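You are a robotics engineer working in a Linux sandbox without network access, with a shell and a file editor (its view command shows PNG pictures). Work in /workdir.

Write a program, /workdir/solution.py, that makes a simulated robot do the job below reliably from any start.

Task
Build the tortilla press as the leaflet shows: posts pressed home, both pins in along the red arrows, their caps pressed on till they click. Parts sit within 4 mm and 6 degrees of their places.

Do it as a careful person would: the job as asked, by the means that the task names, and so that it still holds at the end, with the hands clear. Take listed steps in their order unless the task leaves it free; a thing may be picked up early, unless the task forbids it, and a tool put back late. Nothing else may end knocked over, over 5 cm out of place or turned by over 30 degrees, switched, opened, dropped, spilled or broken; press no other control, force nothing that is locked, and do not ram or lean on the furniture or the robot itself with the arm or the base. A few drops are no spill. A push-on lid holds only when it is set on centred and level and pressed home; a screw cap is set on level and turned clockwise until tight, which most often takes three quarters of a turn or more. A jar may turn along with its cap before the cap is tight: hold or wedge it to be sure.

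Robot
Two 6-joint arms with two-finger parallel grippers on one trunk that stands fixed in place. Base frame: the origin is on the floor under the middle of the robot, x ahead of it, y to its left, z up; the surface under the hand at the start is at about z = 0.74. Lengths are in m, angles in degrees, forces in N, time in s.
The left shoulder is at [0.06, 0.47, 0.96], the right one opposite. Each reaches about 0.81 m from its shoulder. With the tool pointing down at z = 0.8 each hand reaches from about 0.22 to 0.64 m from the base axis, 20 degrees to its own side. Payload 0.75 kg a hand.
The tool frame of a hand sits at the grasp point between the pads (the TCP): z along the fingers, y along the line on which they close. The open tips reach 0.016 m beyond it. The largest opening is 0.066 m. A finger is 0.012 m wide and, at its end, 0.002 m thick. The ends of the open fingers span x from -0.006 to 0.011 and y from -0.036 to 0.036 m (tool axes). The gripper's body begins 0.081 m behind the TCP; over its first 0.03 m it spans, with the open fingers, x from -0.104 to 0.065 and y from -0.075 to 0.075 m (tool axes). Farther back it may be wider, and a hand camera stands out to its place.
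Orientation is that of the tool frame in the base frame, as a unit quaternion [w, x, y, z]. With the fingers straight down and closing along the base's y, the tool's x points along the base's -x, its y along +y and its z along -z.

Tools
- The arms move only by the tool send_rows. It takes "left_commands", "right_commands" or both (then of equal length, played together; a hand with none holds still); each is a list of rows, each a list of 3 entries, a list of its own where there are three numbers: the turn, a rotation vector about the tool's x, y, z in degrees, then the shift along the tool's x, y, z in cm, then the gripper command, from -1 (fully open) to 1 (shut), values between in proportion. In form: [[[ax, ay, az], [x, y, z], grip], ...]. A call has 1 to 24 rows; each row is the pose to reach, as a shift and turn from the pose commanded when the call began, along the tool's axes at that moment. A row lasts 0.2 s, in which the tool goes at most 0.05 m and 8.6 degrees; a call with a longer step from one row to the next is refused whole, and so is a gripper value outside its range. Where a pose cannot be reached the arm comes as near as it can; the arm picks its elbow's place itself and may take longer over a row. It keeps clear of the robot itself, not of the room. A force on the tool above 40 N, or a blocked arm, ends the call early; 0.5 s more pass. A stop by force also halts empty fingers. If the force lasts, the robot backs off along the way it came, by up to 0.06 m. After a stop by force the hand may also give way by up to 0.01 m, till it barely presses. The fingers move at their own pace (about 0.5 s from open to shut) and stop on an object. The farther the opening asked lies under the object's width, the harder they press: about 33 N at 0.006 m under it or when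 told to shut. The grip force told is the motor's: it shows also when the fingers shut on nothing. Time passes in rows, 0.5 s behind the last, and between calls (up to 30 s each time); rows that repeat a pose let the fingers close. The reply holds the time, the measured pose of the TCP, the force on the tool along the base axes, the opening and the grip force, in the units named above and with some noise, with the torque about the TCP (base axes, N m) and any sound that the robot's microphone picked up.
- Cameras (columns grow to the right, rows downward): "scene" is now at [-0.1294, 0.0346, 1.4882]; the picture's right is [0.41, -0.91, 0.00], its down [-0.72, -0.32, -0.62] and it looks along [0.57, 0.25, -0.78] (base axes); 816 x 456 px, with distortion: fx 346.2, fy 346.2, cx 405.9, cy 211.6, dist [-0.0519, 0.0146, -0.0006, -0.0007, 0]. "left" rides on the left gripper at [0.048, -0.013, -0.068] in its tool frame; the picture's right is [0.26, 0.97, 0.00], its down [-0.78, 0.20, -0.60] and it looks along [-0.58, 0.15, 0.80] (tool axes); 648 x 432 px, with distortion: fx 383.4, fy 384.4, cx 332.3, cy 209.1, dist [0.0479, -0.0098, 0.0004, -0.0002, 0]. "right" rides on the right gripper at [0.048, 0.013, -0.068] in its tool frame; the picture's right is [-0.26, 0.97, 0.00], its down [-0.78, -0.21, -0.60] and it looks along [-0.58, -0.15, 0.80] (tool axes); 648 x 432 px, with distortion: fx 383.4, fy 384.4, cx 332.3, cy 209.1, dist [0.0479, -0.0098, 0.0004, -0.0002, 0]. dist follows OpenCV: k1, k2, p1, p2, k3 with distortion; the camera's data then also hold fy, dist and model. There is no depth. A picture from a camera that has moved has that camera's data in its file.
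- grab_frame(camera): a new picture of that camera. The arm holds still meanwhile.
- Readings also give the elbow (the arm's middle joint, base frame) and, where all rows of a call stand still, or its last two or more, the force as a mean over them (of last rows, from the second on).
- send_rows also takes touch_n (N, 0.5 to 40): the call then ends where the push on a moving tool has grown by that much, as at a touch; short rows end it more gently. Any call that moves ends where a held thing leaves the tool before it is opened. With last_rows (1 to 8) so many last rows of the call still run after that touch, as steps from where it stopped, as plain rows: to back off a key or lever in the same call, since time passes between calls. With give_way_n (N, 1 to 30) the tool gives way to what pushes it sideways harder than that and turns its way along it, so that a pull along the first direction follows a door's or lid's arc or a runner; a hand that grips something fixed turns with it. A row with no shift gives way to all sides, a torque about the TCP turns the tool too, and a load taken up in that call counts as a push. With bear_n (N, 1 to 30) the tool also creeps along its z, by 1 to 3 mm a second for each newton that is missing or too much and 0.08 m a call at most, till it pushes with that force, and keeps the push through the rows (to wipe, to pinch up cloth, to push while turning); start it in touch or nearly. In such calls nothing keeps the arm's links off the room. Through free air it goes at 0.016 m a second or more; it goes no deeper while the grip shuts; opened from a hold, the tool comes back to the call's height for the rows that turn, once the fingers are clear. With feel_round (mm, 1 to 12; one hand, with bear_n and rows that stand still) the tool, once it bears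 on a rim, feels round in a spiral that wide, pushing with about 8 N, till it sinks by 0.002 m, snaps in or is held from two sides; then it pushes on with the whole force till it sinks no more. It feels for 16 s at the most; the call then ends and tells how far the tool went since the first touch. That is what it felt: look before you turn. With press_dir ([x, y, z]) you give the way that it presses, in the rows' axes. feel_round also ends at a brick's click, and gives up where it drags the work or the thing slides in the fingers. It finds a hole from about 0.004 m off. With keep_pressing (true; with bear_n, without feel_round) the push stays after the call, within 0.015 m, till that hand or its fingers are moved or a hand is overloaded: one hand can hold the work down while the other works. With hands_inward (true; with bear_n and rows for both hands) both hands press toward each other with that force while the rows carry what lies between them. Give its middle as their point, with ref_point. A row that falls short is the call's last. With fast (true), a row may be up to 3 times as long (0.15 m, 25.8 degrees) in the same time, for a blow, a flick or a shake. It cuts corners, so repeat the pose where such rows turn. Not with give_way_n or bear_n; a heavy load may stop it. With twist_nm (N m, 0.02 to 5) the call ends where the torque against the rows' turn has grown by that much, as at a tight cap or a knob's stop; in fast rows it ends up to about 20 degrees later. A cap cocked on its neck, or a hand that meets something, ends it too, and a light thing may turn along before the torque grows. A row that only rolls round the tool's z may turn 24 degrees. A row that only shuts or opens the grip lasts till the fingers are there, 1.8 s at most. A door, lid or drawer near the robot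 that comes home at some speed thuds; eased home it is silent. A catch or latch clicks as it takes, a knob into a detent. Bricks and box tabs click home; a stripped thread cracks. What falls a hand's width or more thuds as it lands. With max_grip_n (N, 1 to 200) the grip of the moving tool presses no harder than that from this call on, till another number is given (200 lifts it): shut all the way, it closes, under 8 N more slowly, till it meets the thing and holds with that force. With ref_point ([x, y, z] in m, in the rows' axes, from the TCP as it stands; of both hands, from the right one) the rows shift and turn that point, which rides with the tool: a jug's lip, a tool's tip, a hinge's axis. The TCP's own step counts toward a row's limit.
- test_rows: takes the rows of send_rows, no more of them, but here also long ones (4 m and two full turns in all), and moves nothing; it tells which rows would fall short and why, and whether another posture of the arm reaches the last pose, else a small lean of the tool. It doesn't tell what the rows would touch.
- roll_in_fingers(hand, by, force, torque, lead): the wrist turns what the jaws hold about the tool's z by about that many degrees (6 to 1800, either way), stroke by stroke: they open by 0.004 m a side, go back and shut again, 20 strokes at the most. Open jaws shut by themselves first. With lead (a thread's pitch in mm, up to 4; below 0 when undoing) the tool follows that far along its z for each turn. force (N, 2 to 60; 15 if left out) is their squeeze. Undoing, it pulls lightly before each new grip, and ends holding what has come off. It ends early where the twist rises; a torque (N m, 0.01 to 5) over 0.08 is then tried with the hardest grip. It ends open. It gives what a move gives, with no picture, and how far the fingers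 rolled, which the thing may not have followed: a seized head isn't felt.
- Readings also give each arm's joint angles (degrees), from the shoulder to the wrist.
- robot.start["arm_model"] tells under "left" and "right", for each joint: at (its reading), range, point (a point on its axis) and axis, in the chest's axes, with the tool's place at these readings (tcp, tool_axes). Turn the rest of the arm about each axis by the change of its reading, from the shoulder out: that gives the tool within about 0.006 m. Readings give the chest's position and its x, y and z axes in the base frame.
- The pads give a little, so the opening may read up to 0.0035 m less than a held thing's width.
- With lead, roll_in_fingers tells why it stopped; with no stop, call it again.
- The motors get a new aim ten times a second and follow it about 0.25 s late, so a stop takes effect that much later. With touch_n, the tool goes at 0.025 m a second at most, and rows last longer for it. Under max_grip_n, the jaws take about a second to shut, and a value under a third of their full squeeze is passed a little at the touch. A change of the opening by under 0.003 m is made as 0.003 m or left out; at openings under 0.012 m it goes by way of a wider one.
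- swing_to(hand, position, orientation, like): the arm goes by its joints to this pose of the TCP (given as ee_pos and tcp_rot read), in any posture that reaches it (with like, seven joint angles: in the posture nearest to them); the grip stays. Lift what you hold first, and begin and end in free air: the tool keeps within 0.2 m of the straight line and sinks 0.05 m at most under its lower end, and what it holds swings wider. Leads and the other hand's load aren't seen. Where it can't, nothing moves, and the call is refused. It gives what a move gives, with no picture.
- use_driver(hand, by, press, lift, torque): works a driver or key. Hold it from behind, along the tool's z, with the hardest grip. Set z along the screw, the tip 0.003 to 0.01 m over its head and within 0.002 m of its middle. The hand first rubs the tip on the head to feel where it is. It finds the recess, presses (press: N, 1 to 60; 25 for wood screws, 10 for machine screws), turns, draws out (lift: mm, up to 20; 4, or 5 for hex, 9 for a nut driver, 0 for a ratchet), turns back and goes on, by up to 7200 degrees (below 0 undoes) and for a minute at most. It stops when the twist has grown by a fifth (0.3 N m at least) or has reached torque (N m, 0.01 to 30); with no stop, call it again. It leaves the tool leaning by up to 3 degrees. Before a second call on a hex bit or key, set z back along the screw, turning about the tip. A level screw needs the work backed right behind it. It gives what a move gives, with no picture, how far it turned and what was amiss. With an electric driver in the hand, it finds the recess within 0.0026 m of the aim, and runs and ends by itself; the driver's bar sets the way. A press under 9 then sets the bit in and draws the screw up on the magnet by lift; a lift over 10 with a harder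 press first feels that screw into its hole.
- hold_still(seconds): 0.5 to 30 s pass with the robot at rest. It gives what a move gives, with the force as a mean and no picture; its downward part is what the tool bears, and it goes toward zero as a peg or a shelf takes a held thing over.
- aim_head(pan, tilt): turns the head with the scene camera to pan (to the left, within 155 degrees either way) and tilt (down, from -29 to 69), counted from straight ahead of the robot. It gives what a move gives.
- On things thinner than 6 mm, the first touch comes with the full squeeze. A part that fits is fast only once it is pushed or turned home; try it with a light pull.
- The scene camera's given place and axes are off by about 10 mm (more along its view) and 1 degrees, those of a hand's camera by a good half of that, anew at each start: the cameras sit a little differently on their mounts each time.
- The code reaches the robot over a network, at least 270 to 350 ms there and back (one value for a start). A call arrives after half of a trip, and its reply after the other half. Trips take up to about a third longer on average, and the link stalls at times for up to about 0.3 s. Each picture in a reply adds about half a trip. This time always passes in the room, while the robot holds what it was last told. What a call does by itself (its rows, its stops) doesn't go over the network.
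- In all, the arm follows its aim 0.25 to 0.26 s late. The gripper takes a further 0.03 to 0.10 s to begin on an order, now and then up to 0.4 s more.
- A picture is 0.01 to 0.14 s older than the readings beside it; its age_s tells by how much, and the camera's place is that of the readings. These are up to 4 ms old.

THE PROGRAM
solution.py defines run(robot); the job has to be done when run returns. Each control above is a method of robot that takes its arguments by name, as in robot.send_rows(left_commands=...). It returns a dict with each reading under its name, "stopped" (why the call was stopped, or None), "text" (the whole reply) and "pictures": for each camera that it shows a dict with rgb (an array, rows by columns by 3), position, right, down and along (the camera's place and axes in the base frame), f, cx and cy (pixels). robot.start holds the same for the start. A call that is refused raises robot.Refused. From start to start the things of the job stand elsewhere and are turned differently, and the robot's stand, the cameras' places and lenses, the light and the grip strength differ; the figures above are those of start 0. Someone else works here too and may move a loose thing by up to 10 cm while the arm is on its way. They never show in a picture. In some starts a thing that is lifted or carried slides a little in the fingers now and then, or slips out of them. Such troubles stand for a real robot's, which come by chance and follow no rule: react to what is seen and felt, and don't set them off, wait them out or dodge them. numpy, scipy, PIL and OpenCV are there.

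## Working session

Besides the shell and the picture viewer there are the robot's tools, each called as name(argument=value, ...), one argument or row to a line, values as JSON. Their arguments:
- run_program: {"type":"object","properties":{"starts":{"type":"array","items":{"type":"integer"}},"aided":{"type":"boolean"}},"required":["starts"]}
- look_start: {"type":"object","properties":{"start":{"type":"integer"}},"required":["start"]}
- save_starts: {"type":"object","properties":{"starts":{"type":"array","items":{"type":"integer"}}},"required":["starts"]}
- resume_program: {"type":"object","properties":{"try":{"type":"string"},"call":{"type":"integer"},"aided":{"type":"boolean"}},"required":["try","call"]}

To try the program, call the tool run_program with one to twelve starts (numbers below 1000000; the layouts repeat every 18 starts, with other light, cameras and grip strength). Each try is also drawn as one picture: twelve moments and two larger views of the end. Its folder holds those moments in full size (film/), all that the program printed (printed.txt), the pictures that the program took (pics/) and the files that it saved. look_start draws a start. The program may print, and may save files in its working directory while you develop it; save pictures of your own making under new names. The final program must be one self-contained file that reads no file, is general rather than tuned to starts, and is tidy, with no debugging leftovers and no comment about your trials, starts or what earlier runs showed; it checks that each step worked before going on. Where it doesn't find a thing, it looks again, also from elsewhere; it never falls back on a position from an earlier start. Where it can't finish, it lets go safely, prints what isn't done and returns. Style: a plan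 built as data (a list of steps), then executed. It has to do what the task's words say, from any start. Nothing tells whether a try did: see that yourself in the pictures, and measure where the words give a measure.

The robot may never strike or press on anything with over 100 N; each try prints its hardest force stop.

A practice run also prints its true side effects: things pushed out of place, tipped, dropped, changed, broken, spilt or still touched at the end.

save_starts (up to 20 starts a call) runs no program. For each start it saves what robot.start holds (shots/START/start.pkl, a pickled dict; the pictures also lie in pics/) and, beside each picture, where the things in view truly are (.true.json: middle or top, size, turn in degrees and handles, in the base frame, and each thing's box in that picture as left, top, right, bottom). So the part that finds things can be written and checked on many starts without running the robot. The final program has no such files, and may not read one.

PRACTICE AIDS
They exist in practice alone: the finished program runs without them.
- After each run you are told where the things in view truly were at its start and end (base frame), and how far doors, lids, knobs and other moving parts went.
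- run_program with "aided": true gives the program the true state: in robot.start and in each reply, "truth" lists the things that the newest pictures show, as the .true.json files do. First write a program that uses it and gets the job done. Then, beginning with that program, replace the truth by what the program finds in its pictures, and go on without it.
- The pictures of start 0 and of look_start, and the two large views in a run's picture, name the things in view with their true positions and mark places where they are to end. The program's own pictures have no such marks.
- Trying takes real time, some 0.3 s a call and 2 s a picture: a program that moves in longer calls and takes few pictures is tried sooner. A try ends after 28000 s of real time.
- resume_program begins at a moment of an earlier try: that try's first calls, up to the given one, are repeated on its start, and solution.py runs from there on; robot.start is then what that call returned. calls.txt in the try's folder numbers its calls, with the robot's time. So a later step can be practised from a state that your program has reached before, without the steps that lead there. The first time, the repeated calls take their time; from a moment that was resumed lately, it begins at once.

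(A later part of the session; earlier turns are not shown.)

```bash
cd /workdir && cat src/j_handle.py
```

```text
from i_plan import *

# ---------------------------------------------------------------- handling parts

SET_DOWN_COST, PASS_COST = 3.0, 3.5
AJAR = 0.03
BASE_SPOT, BASE_LEEWAY = np.array([0.385, -0.005]), np.array([0.02, 0.026])
WALL_GRASPS = pinches((0, 0, DECK - 0.005), 'x', np.arange(160, 201, 10), 0.007, 0.033)


def nearer_side(point):
    return min(SIDES, key=lambda side: norm(point - shoulder(side)))


def dragged(T, grip, shifts, steps=6):
    """Poses of the base while a point on it is drawn by each of the shifts, and the rest trails along."""
    path = [np.tile(T, (len(shifts), 1, 1))]
    for _ in range(steps):
        point = move(path[-1], grip)
        spin = np.cross(point - path[-1][:, :3, 3], shifts / steps)[:, 2] / (grip[:2] @ grip[:2] + 0.0095)
        path.append(pose(None, point + shifts / steps) @ Rz(np.degrees(spin)) @ pose(None, -point) @ path[-1])


class Handler(Planner):
    """Picks parts up, sets them down, passes them from hand to hand and slides them on the table."""

    def __init__(self, robot):
        super().__init__(robot)
        self.fitted = {}

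    def confirm(self, side, name):
        """Makes sure with the hand's camera that a part is about where it is thought to be."""
        world, kind, picture = self.world, KIT[name], self.snap(side)
        before, parent = world.at(name), world.parent[name]
        parent_seen = parent in FLAT and self.spot(picture, parent)
        seen = self.spot(picture, name)
        if parent is None and (seen is False or seen and kind not in ROUND_PARTS and picture.fits[name].share < 0.7):
            if self.find(picture, name, True):
                seen = True
                world.reframe(name, inv(world.at(name)) @ likest(kind, world.at(name), before))
        if seen is False and not (name in world.slack and parent_seen):
            self.lose_sight(name)
            raise Trouble(f'the {kind} is not where it was')
        distance, degrees = gap(before, world.at(name))
        if distance > 0.015 or degrees > 12:
            raise Trouble(f'the {kind} lies otherwise than expected')

    def lose_sight(self, name):
        """A loose part that isn't where it was thought to be has to be searched for anew."""
        if name not in ('base', *self.fitted.values()) and self.world.parent[name] not in SIDES:
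            self.world.forget(name)

    def close_on(self, side, name, grasp, posture):
        """Goes by way of a posture to a grasp on a thing and shuts the fingers on it."""
        world, G, width = self.world, grasp.poses[0], grasp.widths[0]
        self.set_grip(side, width + OPEN_BY)
        self.go(side, posture)
        self.confirm(side, name)
        self.line(side, world.at(name) @ G @ shift(z=-0.022))
        self.confirm(side, name)
        T = world.at(name) @ G
        self.line(side, T, 0.04, free=False)
        self.settle(side, T, PAD, within=0.0012, tries=2, free=False)
        self.set_grip(side, 0)
        least, most = -0.004, 0.005 if name == 'base' else 0.002
        if KIT[name] in ROUND_PARTS and width:
            least, most = -0.0022, 0.0002
        if not least < self.arms[side].opening - width < most:
            self.back_off(side, width + OPEN_BY)
            self.lose_sight(name)
            raise Trouble(f'the fingers did not close squarely on the {KIT[name]}')

    def hold(self, side, name, grasp):
        """From now on the part rides with the hand, squared up between the pads."""
        T, G, arm = self.world.at(name, side), grasp.poses[0], self.arms[side]
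        point = move(T @ G, PAD)
        T = pose(None, point * (1, 0, 1)) @ aligned(T[:3, :3] @ G[:3, 1], Y) @ pose(None, -point) @ T
        self.world.put(name, T, in_fingers(T, 1.5, 2.5) + spread(0.3, 0.3), side, KIT[name])
        arm.width, arm.weight = arm.opening, WEIGHT.get(KIT[name], 0.0)

    def back_off(self, side, opening):
        self.set_grip(side, opening)
        self.line(side, self.world.at(side) @ shift(z=-0.03), 0.04, free=False)
        self.line(side, shift(z=0.02) @ self.world.at(side), free=False)

    def let_go(self, side, onto=None):
        """Opens the hand on what it holds and draws back."""
        world, arm, name = self.world, self.arms[side], self.world.held(side)
        self.relax(side)
        world.attach(name, onto)
        world.loosen(name, level(world.at(name), 1, 0.7, 0.7, 0.7, world.shape(name).middle))
        arm.weight = 0.0
        self.back_off(side, arm.opening + LET_GO_BY)

    def pick(self, side, name, grasp, frame, posture):
        self.park(OTHER[side])
        self.world.reframe(name, inv(self.world.at(name)) @ frame)
        self.close_on(side, name, grasp, posture)
        self.hold(side, name, grasp)
        self.line(side, shift(z=0.045) @ self.world.at(side), free=False)
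        self.look(side, name)

    def set_down(self, side, name, spot, posture):
        """Sets a held part down at a spot on the table."""
        world = self.world
        self.park(OTHER[side])
        self.go(side, posture)
        self.look(side, name)
        T = spot @ inv(world.local[name])
        self.line(side, shift(z=0.006) @ T)
        self.line(side, shift(z=-0.001) @ T, 0.02, free=False, force=(self.arms[side].weight + 1.5) * Z)
        spot = pose(None, (world.at(name) - spot)[:3, 3] * (1, 1, 0)) @ spot
        self.let_go(side)
        world.put(name, spot, level(spot, 2, 3, 0.3, 0.3), None, KIT[name])
        self.confirm(side, name)

    def pass_over(self, giver, name, giver_posture, frame, grasp, posture):
        """One hand holds a part out and the other takes it."""
        world, taker = self.world, OTHER[giver]
        self.park(taker)
        self.go(giver, giver_posture)
        self.line(giver, tool_at(giver, giver_posture))
        self.look(giver, name)
        world.reframe(name, frame)
        self.close_on(taker, name, grasp, posture)
        self.hold(taker, name, grasp)
        self.arms[giver].weight = 0.0
        self.set_grip(giver, self.arms[giver].opening + LET_GO_BY)
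        self.line(giver, world.at(giver) @ shift(z=-0.05), 0.04)
        self.look(taker, name)

    def transfers(self, name, starts, ends):
        """The cheapest way to change a grasp: cost, the hand and grasp to begin with, and what to do once it is held.

        The starts give each hand's grasps and their costs; the ends give what each of the part's grasps then costs."""
        kind, options = KIT[name], [(np.inf, None, None, None)]
        if kind != 'pin':
            cost, *how = self.by_table(name, starts, ends)
            if how:
                side, g, spot, posture = how
                options.append((cost + SET_DOWN_COST, side, g, partial(self.set_down, side, name, spot, posture)))
        for side, (held, costs) in starts.items():
            if kind != 'plate' and OTHER[side] in ends:
                cost, *way = self.by_air(name, side, held, costs, ends[OTHER[side]])
                if way:
                    options.append((cost + PASS_COST, side, way[0], partial(self.pass_over, side, name, *way[1:])))
        return min(options, key=lambda option: option[0])

    def stepping_stones(self, grasps, ends):
        """Costs of grasps to go by where no single change leads to a wanted one: those that leave room for it."""
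        pads = move(grasps.poses, PAD)
        room = norm(pads[:, None] - pads[np.isfinite(list(ends.values())).any(0)], axis=-1).max(1)
        return {side: 3 * self.rng.random(len(pads)) + 100 * np.clip(0.03 - room, 0, None) for side in SIDES}

    def held_by(self, name, G):
        """Describes a held part by the one of its equivalent frames in which the tool is at G."""
        self.world.reframe(name, inv(G @ self.world.local[name]))

    def pick_for(self, names, ends):
        """Picks up one of the named parts, so that it gets most easily to one of the wanted grasps."""
        grasps = GRASPS[KIT[names[0]]]
        for name in self.unsure & set(names):
            self.make_out(name)
        free = self.world.empty_hands()
        picks = {(name, side): self.picks(side, name, grasps) for name in names for side in free}
        options = [((choice.costs + ends[side]).min(), name, side, (choice.costs + ends[side]).argmin())
                   for (name, side), choice in picks.items() if side in ends]
        ease = {name: min(picks[name, side].costs.min() for side in free) for name in names}
        name = min(names, key=ease.get)
        if min(options, default=[np.inf])[0] > 5.5:
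            if ease[name] > 4.5 and self.draw_in(name):
                return
            cost, side, g, _ = self.transfers(name, {side: (grasps, picks[name, side].costs) for side in free}, ends)
            options.append((cost, name, side, g))
            options += [(picks[name, side].costs.min() + 30, name, side, picks[name, side].costs.argmin())
                        for side in free]
        cost, name, side, g = min(options, key=lambda option: option[0])
        if np.isfinite(cost):
            self.pick(side, name, grasps.only(g), picks[name, side].frames[g], picks[name, side].postures[g])
        elif not self.make_room(name):
            raise Trouble(f'there is no way to pick up the {KIT[name]}')

    def bring(self, names, place, sides):
        """Gets one of the named parts into one of the hands, held so that it can be set in its place."""
        world, grasps = self.world, GRASPS[place.kind]
        ends = {side: self.placings(side, names[0], grasps, place).costs for side in sides}
        if not any(np.isfinite(costs).any() for costs in ends.values()):
            raise Trouble(f'the place for the {place.kind} is out of reach')
        for rounds in range(9):
            name = next((name for name in names if world.parent[name] in SIDES), None)
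            if not name:
                self.pick_for(names, ends)
                continue
            side, held = world.parent[name], self.holding(world.parent[name])
            choice = self.placings(side, name, held.only(0), place)
            direct = choice.costs[0] if side in sides else np.inf
            if direct > 6 + rounds:
                starts = {side: (held, held.costs)}
                cost, _, g, how = self.transfers(name, starts, ends)
                if not np.isfinite(min(cost, direct)):
                    cost, _, g, how = self.transfers(name, starts, self.stepping_stones(grasps, ends))
                if cost < direct - rounds:
                    self.held_by(name, held.poses[g])
                    how()
                    continue
            if np.isfinite(direct):
                return side, name, choice.postures[0]
        raise Trouble(f'there is no way to get a good hold of the {place.kind}')

    def fingertip_places(self, side, name):
        """Tool poses with the shut pads on top of a lying part, the easiest first, and their costs."""
        T, shape = self.world.at(name), self.world.shape(name)
        size = np.ptp(shape.points, axis=0)
        along, near, azimuth, tilt = grid([0, -0.3, 0.3], [0, 0.009], np.arange(0, 360, 15), [-20, 0, 20, 35, 44, 50])
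        points = move(T, shape.middle + along[:, None] * size * (size == size.max()))
        points += near[:, None] * unit(shoulder(side) - points) * (KIT[name] not in ROUND_PARTS)
        points[:, 2] = move(T, shape.points)[:, 2].max() + 0.005 * np.sin(np.radians(abs(tilt)))
        # Only the pads have grip: the hand leans so that they touch, and not the bare side of the fingers.
        touches = pose(None, points) @ Rz(azimuth) @ Ry(180 - tilt) @ Rz(180) @ shift(-PAD[0], 0, -TIP)
        extra = 3 * abs(along) + 200 * near + self.rng.random(len(tilt))
        stops = np.stack([shift(z=0.04) @ touches, touches])
        costs = self.rate(side, stops, [[AJAR], [0]], self.around(name), extra, len(tilt))[0]
        best = np.argsort(costs)[:min(30, np.isfinite(costs).sum())]
        return touches[best], extra[best]

    def useful_shifts(self, side, name):
        """Shifts by which a part can slide on the table, and how hard it would then be to pick up."""
        T, shape = self.world.at(name), self.world.shape(name)
        middle, obstacles = move(T, shape.middle), self.around(name)
        heading, length = grid(np.arange(0, 360, 15), [0.04, 0.08, 0.13])
        shifts = move(Rz(heading), X) * length[:, None]
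        room = np.array([clearance([(pose(None, share * shifts) @ T, shape)], obstacles, False)
                         for share in np.linspace(0, 1, 9)])
        inside = self.inside_edge(middle + shifts)
        fine = (room[1:] > np.clip(room[0] - 0.002, -0.001, 0.006)).all(0)
        fine &= inside > min(self.inside_edge(middle) - 0.001, 0.025)
        costs = 25 * np.clip(norm((middle + shifts - shoulder(side))[:, :2], axis=1) - 0.5, 0, None) + 8 * length
        costs += 80 * np.clip(0.03 - room[-1], 0, None) + 40 * np.clip(0.04 - inside, 0, None)
        picks = [self.picks(side, name, GRASPS[KIT[name]], pose(None, 0.85 * v) @ T).costs.min() for v in shifts[fine]]
        return shifts[fine], costs[fine] + np.minimum(picks, 6)

    def draw_in(self, name):
        """Slides a part that lies too far off or too close to others, with a fingertip on its top."""
        world, shape, T = self.world, self.world.shape(name), self.world.at(name)
        options = []
        for side in world.empty_hands() if world.parent[name] is None else ():
            touches, awkward = self.fingertip_places(side, name)
            shifts, costs = self.useful_shifts(side, name) if len(touches) else ((), ())
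            if len(shifts):
                t, s = grid(range(len(touches)), range(len(shifts)))
                drawn = [pose(None, share * shifts[s]) @ touches[t] for share in (0, 0.5, 1)]
                costs, postures = self.rate(side, np.stack([shift(z=0.04) @ touches[t], *drawn]),
                                            [[AJAR], [0], [0], [0]], self.around(name), awkward[t] + costs[s])
                i = costs.argmin()
                options.append((costs[i], side, touches[t[i]], shifts[s[i]], postures[i]))
        cost, *how = min(options, key=lambda option: option[0], default=[np.inf])
        if not np.isfinite(cost):
            return False
        side, touch, way, posture = how
        self.park(OTHER[side])
        self.set_grip(side, AJAR)
        self.go(side, posture)
        self.confirm(side, name)
        self.set_grip(side, 0)
        touch = pose(None, move(world.at(name), shape.middle) - move(T, shape.middle)) @ touch
        self.line(side, shift(z=0.005) @ touch)
        self.settle(side, shift(z=0.005) @ touch, within=0.0015, tries=2)
        self.line(side, touch, free=False, force=8 * Z)
        self.line(side, pose(None, way) @ touch, 0.04, free=False, force=8 * Z - 4 * unit(way))
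        self.line(side, shift(z=0.05) @ world.at(side), free=False)
        self.set_grip(side, AJAR)
        T = pose(None, 0.85 * way) @ world.at(name)
        world.put(name, T, level(T, 12, 10, 0.3, 0.3, shape.middle), None, KIT[name])
        picture = self.snap(side)
        if not (self.spot(picture, name) and picture.fits[name].share > 0.75 or self.find(picture, name, True)):
            self.lose_sight(name)
            raise Trouble(f'the {KIT[name]} did not come along')
        return True

    # -- bringing the base to where both hands reach all round it

    def off_centre(self, T):
        return T[..., :2, 3] - (max(BASE_SPOT[0], self.table[0, 0] + 0.118), BASE_SPOT[1])

    def base_cost(self, T):
        return np.sum((self.off_centre(T) / BASE_LEEWAY) ** 2, -1) + (T[..., 0, 0] * SOCKET_Y / BASE_LEEWAY[1]) ** 2

    def loose_parts(self):
        return [name for name in self.world.kind if name not in (*FLAT, 'plate') and self.world.parent[name] is None]

    def base_grips(self):
        """Ways to hold the base: by the wall between two empty sockets, or by a post that stands in it."""
        world, grips = self.world, []
        for y in (-SOCKET_Y, SOCKET_Y):
            posts = [name for name in world.riders('base') if 'post' in name and world.local[name][1, 3] * y > 0]
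            by_posts = [(name, world.local[name], GRASPS[KIT[name]]) for name in posts]
            grips += by_posts or [('base', shift(y=y), WALL_GRASPS)]
        return [(name, T[:3, 3], grasps._replace(poses=T @ grasps.poses)) for name, T, grasps in grips]

    def best_slide(self, rating, ignore=()):
        """The slide of the base that is rated best: its cost, its path, the hand, the grasp and the first posture."""
        world, shape = self.world, SHAPES['base']
        T, obstacles = world.at('base'), self.bodies(['base', *world.riders('base'), *ignore, *SIDES])
        posts = [(world.at(name), world.shape(name)) for name in self.loose_parts()
                 if 'post' in name and name not in ignore]
        shifts = np.c_[tuple(grid(np.arange(-0.18, 0.1, 0.015), np.arange(-0.12, 0.121, 0.015), [0]))]
        options, now = [], rating(T[None])[0]
        for name, point, grasps in self.base_grips():
            paths = dragged(T, point, shifts)
            costs = rating(paths[-1]) + 10 * norm(shifts, axis=1)
            some = np.flatnonzero((costs < now - 0.8) & (paths[-1, :, 0, 3] > min(T[0, 3], self.table[0, 0] + 0.11)))
            for bodies, wanted in [(obstacles, 0.012)] + [([post], 0.032) for post in posts]:
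                if len(some):
                    room = np.array([clearance([(path[some], shape)], bodies, False) for path in paths])
                    some = some[(room[1:] > np.clip(room[0] - 0.001, 0, wanted)).all(0)]
            options += [(costs[i], paths[:, i], name, grasps) for i in some[np.argsort(costs[some])][:40:4]]
        for cost, path, name, grasps in sorted(options, key=lambda option: option[0]):
            def stops(at):
                end = path[-1] @ inv(T) @ at
                return np.concatenate([pick_stops(at)[:3], [end, end @ shift(z=-0.03)]])

            around = self.bodies([name, *ignore, *SIDES])
            choices = {side: self.choose(side, T[None], grasps, stops, [OPEN_BY] * 5, around)
                       for side in world.empty_hands()}
            side = min(choices, key=lambda side: choices[side].costs.min())
            g = choices[side].costs.argmin()
            if choices[side].costs[g] < 6:
                return cost, path, side, grasps.only(g), choices[side].postures[g]
        return (now,)

    def set_aside(self, name, keep_off):
        """Puts a part somewhere on the table that is clear of the given bodies."""
        grasps = GRASPS[KIT[name]]
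        any_grasp = {side: grasps.costs for side in SIDES}
        if self.world.parent[name] not in SIDES:
            self.pick_for([name], any_grasp)
        side = self.world.parent[name]
        if side in SIDES:
            held = self.holding(side)
            _, *how = self.by_table(name, {side: (held, held.costs)}, any_grasp, keep_off, anyhow=True)
            if not how:
                raise Trouble(f'there is no room to set the {KIT[name]} aside')
            self.held_by(name, held.poses[how[1]])
            self.set_down(side, name, *how[2:])

    def stand_aside(self, side):
        """Takes a hand out of the way; what it holds stays as level as it is."""
        if self.world.held(side):
            ahead = self.world.joints(side) * (0, 1, 1, 1, 1, 1)
            aside = pose(tool_at(side, ahead)[:3, :3], (0.45, -SIDES[side] * 0.37, 0.9))
            self.go(side, joints_near(side, aside, ahead))
        self.park(side)

    def slide_base(self, path, side, grasp, posture):
        """Draws the base along a path and looks where it and the other things then are."""
        world = self.world
        self.stand_aside(OTHER[side])
        self.close_on(side, 'base', grasp, posture)
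        G = world.at(side, 'base')
        drag = -7 * unit((path[-1] @ G - path[0] @ G)[:3, 3])
        self.line(side, path[-1] @ G, 0.04, free=False, force=drag, via=path[1:-1] @ G)
        self.relax(side)
        T = world.at(side) @ inv(G)
        T = shift(T[0, 3], T[1, 3], TABLE) @ Rz(np.degrees(np.arctan2(T[1, 0], T[0, 0])))
        world.put('base', T, level(T, 3, 3, 0.3, 0.1, G[:3, 3]), None, 'base')
        self.back_off(side, grasp.widths[0] + LET_GO_BY)
        self.look(side, 'base')
        self.take_stock()

    def centre_base(self, bearable=2.5):
        """Slides the base to the middle, after clearing away loose parts that are in its way."""
        world = self.world
        for _ in range(6):
            if self.base_cost(world.at('base')) < bearable:
                return
            self.find_missing()
            cost, *slide = self.best_slide(self.base_cost)
            loose = self.loose_parts() * (not any(map(world.held, SIDES)))
            free_cost, *free_slide = self.best_slide(self.base_cost, loose)
            if free_cost < cost - 2.5:
                swept = [(T, SHAPES['base']) for T in free_slide[0]]
                room = {name: clearance([(world.at(name)[None], world.shape(name))], swept, False)[0] for name in loose}
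                self.set_aside(min(room, key=room.get), swept)
            elif slide:
                self.slide_base(*slide)
            else:
                return

    def lift_and_centre(self, name, place):
        """Where no hand can take a part straight to its place, one lifts it while the other centres the base."""
        world, grasps, base = self.world, GRASPS[place.kind], self.world.at('base')
        if world.parent[name] in SIDES or self.base_cost(base) < 1:
            return
        direct = [self.picks(side, name, grasps).costs + self.placings(side, name, grasps, place).costs
                  for side in SIDES]
        if np.min(direct) > 6:
            world.local['base'] = shift(*(-0.6 * self.off_centre(base))) @ base
            ends = {side: self.placings(side, name, grasps, place).costs for side in SIDES}
            world.local['base'] = base
            self.pick_for([name], ends)
            self.centre_base(1)

    def make_room(self, name):
        """Slides the base away from a part that can't be got at beside it. Gives whether it did."""
        part = [(self.world.at(name), self.world.shape(name))]
        _, *slide = self.best_slide(lambda T: -200 * clearance([(T, SHAPES['base'])], part, False))
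        if slide:
            self.slide_base(*slide)
        return bool(slide)
```

```bash
cd /workdir && cat src/g_rig.py src/l_job.py
```

```text
from f_world import *

# ---------------------------------------------------------------- driving the robot

# For each joint: how far it sags and sticks (degrees), its stiffness (N m a radian), how unwilling it is to make
# a small step, and how far the hand sweeps (m a degree).
SAG = np.array([0, 3.0, 1.0, 6.5, 3.5, 0])
STICK, STICK_UNDER_LOAD = np.array([[0.15, 0, 0, 0.14, 0.18, 0.28], [0, 2.3, 1.2, 0, 0, 0]])
STIFFNESS = np.radians([140, 210, 260, 75, 110, 13])
RELUCTANCE = np.array([0.05, 0.12, 0.15, 0.04, 0.04, 0.01])
SWEEP = np.radians([0.55, 0.55, 0.4, 0.15, 0.2, 0.1])
RAISE = np.array([0, -14, 0, 0, 0, 0])
PARKED = np.array([0.0, -40, 122, 0, 98, 0])


class Trouble(Exception):
    """A step did not go as planned."""


class NoWay(Trouble):
    """The arm can't make a move; nothing has moved."""


def lag(side, q, way, force=np.zeros(3)):
    """By how many degrees each joint comes to rest beyond its aim, moving that way with a force on the tool."""
    J, R = jacobian(side, q), tool_at(side, q)[:3, :3]
    lever = -R[2] @ (J[:3] + np.cross(J[3:].T, (-0.015, 0, -0.1)).T)
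    return SAG * lever - way * (STICK + STICK_UNDER_LOAD * abs(lever)) + force @ R @ J[:3] / STIFFNESS


def pinned(side, q, T, degrees):
    """Rounded joint readings, made to agree with the tool's pose as it is told."""
    J = jacobian(side, q)
    miss = twist_of(inv(tool_at(side, q)) @ T)
    doubt = np.radians(0.04) ** 2
    return q + np.degrees(doubt * J.T @ np.linalg.solve(doubt * J @ J.T + spread(0.05, degrees), miss))


class Arm:
    """What is known of an arm: its motors' aim, its grip and load, and how it drifts from the expected lag."""

    def __init__(self):
        self.aim, self.aim_known, self.mount, self.force = None, False, None, np.zeros(3)
        self.grip, self.opening, self.width, self.weight = -1.0, WIDEST, 0.0, 0.0
        self.drift = np.zeros((3, 6))


class Rig:
    """The robot's controls, in terms of where things truly are."""

    def __init__(self, robot):
        self.robot, self.world, self.rng = robot, World(), np.random.default_rng(0)
        self.arms = {side: Arm() for side in SIDES}
        self.fixtures, self.heard = [(np.eye(4), TRUNK)], ''
        self.note(robot.start)
        for side in SIDES:
            self.lose_aim(side)

    def note(self, reply):
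        """Takes in the readings and the sounds of a reply."""
        for side, arm in self.arms.items():
            if side + '_ee_pos' in reply:
                q = np.delete(reply[side + '_joint angles'], 2)
                T = pose(Rotation.from_quat(np.roll(reply[side + '_tcp_rot'], -1)).as_matrix(), reply[side + '_ee_pos'])
                self.world.read(side, pinned(side, q, T, 0.06))
                arm.opening, arm.force = reply[side + '_opening'], np.array(reply[side + '_ft_force'])
        self.heard += str(reply.get('heard') or '')
        return reply

    def call(self, control, **arguments):
        try:
            return self.note(getattr(self.robot, control)(**arguments))
        except self.robot.Refused as refusal:
            raise NoWay(f'the robot refused a move: {refusal}')

    def check_hands(self):
        """Fingers that have closed further have lost what they held."""
        for side, arm in self.arms.items():
            name = self.world.held(side)
            if name and arm.opening < arm.width - 0.005:
                kind, arm.weight = self.world.kind[name], 0.0
                self.world.forget(name)
                raise Trouble(f'the {kind} slipped out of the {side} hand')

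    def lose_aim(self, side):
        """Guesses the motors' aim from the readings, once a move has been cut short."""
        arm = self.arms[side]
        arm.aim, arm.aim_known = self.aim_for(side, self.world.q[side], np.zeros(6), arm.force + arm.weight * Z), False

    def aim_for(self, side, q, way, force=np.zeros(3)):
        arm = self.arms[side]
        return q - lag(side, q, way, force - arm.weight * Z) - arm.drift[way.astype(int), range(6)]

    def reading_for(self, side, T, near):
        """The joint readings at which the tool truly is at T."""
        world = self.world
        q = joints_near(side, T @ inv(world.local[side]), near + world.offsets[side]) - world.offsets[side]
        if not np.isfinite(q).all():
            raise Trouble('a pose is out of reach')
        return q

    # -- plain moves

    def play(self, aims, **options):
        """Sends the arms through lists of joint aims, all of one length, as rows."""
        aims = {side: np.vstack([self.arms[side].aim, path]) for side, path in aims.items()}
        poses = [tool_at(side, path) for side, path in aims.items()]
        steps = np.max([np.maximum(d / 0.04, a / 7) for d, a in (gap(T[:-1], T[1:]) for T in poses)], 0)
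        times = np.concatenate([i + np.arange(1, n + 1) / n for i, n in enumerate(np.floor(steps).astype(int) + 1)])
        for first in range(0, len(times), 24):
            rows, ends = {}, {}
            for side, path in aims.items():
                arm = self.arms[side]
                q = np.array([np.interp(times[first:first + 24], range(len(path)), joint) for joint in path.T]).T
                rows[side + '_commands'] = [[np.degrees(v[3:]).tolist(), (100 * v[:3]).tolist(), arm.grip]
                                            for v in twist_of(inv(tool_at(side, arm.aim)) @ tool_at(side, q))]
                ends[side] = q[-1]
            reply = self.call('send_rows', **rows, **options)
            if 'out of reach' in reply['text'] and not reply['stopped']:
                reply['stopped'] = 'a row was out of reach'
            for side in aims:
                self.arms[side].aim = ends[side]
                if reply['stopped'] or abs(ends[side] - self.world.q[side]).max() > 30:
                    self.lose_aim(side)
            if reply['stopped']:
                break
        self.check_hands()
        return reply

    def swing(self, side, q):
        """Goes to a posture by the joints."""
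        aim = self.aim_for(side, q, np.zeros(6))
        T = tool_at(side, aim)
        reply = self.call('swing_to', hand=side, position=T[:3, 3].tolist(), like=np.insert(aim, 2, 0).tolist(),
                          orientation=np.roll(Rotation.from_matrix(T[:3, :3]).as_quat(), 1).tolist())
        self.arms[side].aim, self.arms[side].aim_known = aim, True
        if reply['stopped']:
            self.lose_aim(side)
        self.check_hands()
        if reply['stopped']:
            raise Trouble(f'the arm was stopped: {reply["stopped"]}')

    def travel(self, side, q):
        """Goes to a posture as swing does, but in rows."""
        start, aim = self.arms[side].aim, self.aim_for(side, q, np.zeros(6))
        tools = tool_at(side, np.linspace(start, aim, 21))
        distance, degrees = gap(tools[:-1], tools[1:])
        step = 0.03 - 0.0035 * self.arms[side].weight
        count = int(max(20 * distance.max() / step, 20 * degrees.max() / 6.8, abs(aim - start).max() / 9)) + 1
        reply = self.play({side: np.vstack([np.linspace(start, aim, count + 1)[1:], aim])})
        if reply['stopped'] or abs(self.world.q[side] - q).max() > 15:
            raise Trouble(f'the arm did not get to its posture: {reply["stopped"]}')

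    def set_grip(self, side, opening, squeeze=200):
        arm = self.arms[side]
        arm.grip = float(np.clip(1 - 2 * opening / WIDEST, -1, 1))
        return self.play({side: [arm.aim] * 3}, max_grip_n=squeeze)

    def follow(self, side, path, free=True, force=np.zeros(3), **options):
        """Moves through joint readings, leading each joint by its friction, and eases off at the end."""
        arm, start = self.arms[side], self.world.q[side]
        steps = np.diff(np.vstack([start, path]), axis=0)
        ways = np.sign(steps) * (abs(steps).sum(0) > 0.06)
        aims = [self.aim_for(side, q, way, force) for q, way in zip(path, ways)]
        reply = self.play({side: aims + aims[-1:] * 2 + [self.aim_for(side, path[-1], np.zeros(6), force)]}, **options)
        if free and reply['stopped']:
            raise Trouble(f'the arm was stopped: {reply["stopped"]}')
        if free:
            way, miss = ways[-1].astype(int), np.clip(self.world.q[side] - path[-1], -0.7, 0.7)
            arm.drift += 0.1 * miss * abs(way)
            arm.drift[way, range(6)] += 0.15 * miss * abs(way)
        return reply

    def line(self, side, T, speed=0.06, via=(), **options):
        """Moves the tool straight to T, or by way of other poses."""
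        stops, q, path = [self.world.at(side), *via, T], self.world.q[side], []
        for A, B in zip(stops, stops[1:]):
            distance, degrees = gap(A, B)
            for P in between(A, B, int(max(distance / (0.2 * speed), degrees / 5)) + 1):
                q = self.reading_for(side, P, q)
                path.append(q)
        return self.follow(side, np.array(path), **options)

    def settle(self, side, T, point=np.zeros(3), loose=np.zeros(3), within=0.0006, tries=5, **options):
        """Nudges the joints until a point that rides with the tool is where it would be with the tool at T.

        An error along the loose direction counts for little."""
        at_point = adjoint(pose(None, -point))
        weights = np.diag([1, 1, 1, 0.04, 0.04, 0.04])
        along = loose @ T[:3, :3]
        weights[:3, :3] -= 0.75 * np.outer(along, along)
        for attempt in range(tries + 1):
            miss = weights @ at_point @ twist_of(inv(self.world.at(side)) @ T)
            if norm(miss) < within or attempt == tries:
                return norm(miss)
            J = weights @ at_point @ jacobian(side, self.world.joints(side))
            step = np.degrees(np.linalg.solve(J.T @ J + np.diag(RELUCTANCE ** 2), J.T @ miss))
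            self.follow(side, (self.world.q[side] + step * (abs(step) > 0.06))[None], **options)

    def push(self, loads, rows=4):
        """Leans on things: each hand aims at a pose and, beyond it, as far as it takes to meet a force."""
        aims = {}
        for side, (T, force) in loads.items():
            aim = self.aim_for(side, self.reading_for(side, T, self.world.q[side]), np.zeros(6), force)
            aims[side] = np.vstack([np.linspace(self.arms[side].aim, aim, rows + 1)[1:], [aim] * 2])
        return self.play(aims)

    def relax(self, *sides):
        """Takes the load off hands where they stand."""
        self.push({side: (self.world.at(side), self.arms[side].weight * Z) for side in sides})

    # -- keeping clear

    def bodies(self, ignore=()):
        """All that is known to stand in the room, as pairs of a pose and a shape."""
        world = self.world
        bodies = [(world.at(name), world.shape(name)) for name in world.kind
                  if name not in ignore and world.parent[name] not in set(ignore) & set(SIDES)]
        for side, arm in self.arms.items():
            if side not in ignore:
                bodies += arm_bodies(side, world.joints(side), arm.opening)
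        return bodies + self.fixtures

    def moving(self, side, q):
        """The arm and what it holds, at true joint angles."""
        bodies = arm_bodies(side, q, self.arms[side].opening)
        held = self.world.held(side)
        return bodies + ([(bodies[0][0] @ self.world.local[held], self.world.shape(held))] if held else [])

    def route(self, side, goal):
        """Waypoints, in true joint angles, from where the arm is to the goal."""
        start, obstacles, held = self.world.joints(side), self.bodies([side]), self.world.held(side)
        ends = clearance(self.moving(side, np.array([start, goal])), obstacles)
        if ends[1] < 0.004:
            raise NoWay('there is no room for the arm where it should go')
        heavy = held and self.world.kind[held] == 'plate'

        def clear(a, b):
            q = np.linspace(a, b, int(norm((b - a) * SWEEP) / 0.012) + 3)
            tool = tool_at(side, q)
            need = np.min([room - 0.002 + 0.15 * norm((q - end) * SWEEP, axis=1)
                           for room, end in zip(ends, (start, goal))], 0)
            if tool[:, 2, 3].min() < min(tool[0, 2, 3], tool[-1, 2, 3]) - 0.03:
                return False
            if heavy and angle((tool @ self.world.local[held])[:, :3, 2], Z).max() > 35:
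                return False
            return all((clearance(self.moving(side, q[part]), obstacles) > np.minimum(need[part], 0.025)).all()
                       for part in (slice(1, None, 5), slice(None)))

        if clear(start, goal):
            return [goal]
        for attempt in range(400):
            share = self.rng.uniform(0.2, 0.8)
            noise = self.rng.standard_normal((2, 6)) * (1, 1, 1, 2, 2, 2) * min(1 + attempt / 6, 30)
            ways = [start + share * (goal - start)] if attempt % 2 == 0 else [start, goal]
            lift = RAISE * self.rng.uniform(0.3, min(0.6 + attempt / 15, 2))
            ways = [np.clip(q + n + lift, LOWEST + 5, HIGHEST - 5) for q, n in zip(ways, noise)]
            stops = [start] + ways + [goal]
            if min(abs(q[4]) for q in ways) < 25:
                continue
            roomy = (clearance(self.moving(side, np.array(ways)), obstacles) > 0.025).all()
            if roomy and all(map(clear, stops, stops[1:])):
                return stops[1:]
        raise NoWay('there is no clear way for the arm')

    def go(self, side, goal):
        """Takes the arm to a posture by a clear way. What it holds is carried in rows."""
        for q in self.route(side, goal):
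            q, carrying = q - self.world.offsets[side], self.world.held(side)
            if carrying:
                self.travel(side, q)
            if not carrying or not self.arms[side].aim_known:
                try:
                    self.swing(side, q)
                except NoWay:
                    self.travel(side, q)

    def park(self, *sides):
        """Takes empty hands out of the way."""
        for side in sides or SIDES:
            if not self.world.held(side) and abs(self.world.joints(side) - PARKED).max() > 8:
                self.go(side, PARKED)
from k_build import *

# ---------------------------------------------------------------- the job


def sockets(kind, y):
    return [Place(kind, shift(x, y, DECK), -Z, TENON, (0, 0, -TENON)) for x in (-SOCKET_X, SOCKET_X)]


def hinge(kind, y):
    """The places of the pin and of its cap at a pair of posts."""
    head = shift(-SOCKET_X - 0.01, y, DECK + POST_HOLE[kind])
    return Place('pin', head, X, SHAFT, (SHAFT, 0, 0)), Place('cap', head @ shift(SHAFT - 0.014), -X, 0.014, (0, 0, 0))


SHORT_SOCKETS, TALL_SOCKETS = sockets('short post', SOCKET_Y), sockets('tall post', -SOCKET_Y)
PLATE = Place('plate', shift(z=DECK), -Z, 0.028, (0, SOCKET_Y, 0.02))
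LEVER = Place('lever', shift(0, -SOCKET_Y, DECK + RIB_TOP), -Z, 0.028, (0, 0, 0.011))
PLATE_PIN, PLATE_CAP = hinge('short post', SOCKET_Y)
LEVER_PIN, LEVER_CAP = hinge('tall post', -SOCKET_Y)
PLACES = [*SHORT_SOCKETS, *TALL_SOCKETS, PLATE, LEVER, PLATE_PIN, PLATE_CAP, LEVER_PIN, LEVER_CAP]

# Each step: its name, what the builder does, and with what.
PLAN = [
    ('find the kit', Builder.survey),
    ('bring the base within reach', Builder.centre_base),
    ('first short post', Builder.fit_post, SHORT_SOCKETS),
    ('second short post', Builder.fit_post, SHORT_SOCKETS),
    ('first tall post', Builder.fit_post, TALL_SOCKETS),
    ('second tall post', Builder.fit_post, TALL_SOCKETS),
    ('plate', Builder.lay, PLATE),
    ('plate pin', Builder.fit_pin, PLATE_PIN),
    ('plate cap', Builder.fit_cap, PLATE_CAP, 'plate pin', PLATE_PIN),
    ('lever', Builder.lay, LEVER),
    ('lever pin', Builder.fit_pin, LEVER_PIN),
    ('lever cap', Builder.fit_cap, LEVER_CAP, 'lever pin', LEVER_PIN),
    ('look the press over', Builder.check_press, PLACES),
]
GIVE_UP = [('let go', Builder.recover)] + [(f'clear the {side} hand', Builder.empty_hand, side) for side in SIDES]
TRIES = 7


def carry_out(builder, label, action, *arguments):
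    """Tries a step until it has worked, or too often. Gives whether it has."""
    for attempt in range(TRIES):
        builder.step, builder.attempt = label, attempt
        try:
            if attempt:
                builder.recover()
            if attempt == TRIES // 2:
                builder.lay_down_and_forget()
            action(builder, *arguments)
            return True
        except Exception as trouble:
            print(f'{label}: {trouble}')
    return False


def build(builder, steps):
    for done, step in enumerate(steps):
        if not carry_out(builder, *step):
            for way_out in GIVE_UP:
                carry_out(builder, *way_out)
            print('Not done:', ', '.join(label for label, *_ in steps[done:]))
            return
    print('The press is built.')


def run(robot):
    build(Builder(robot), PLAN)
```

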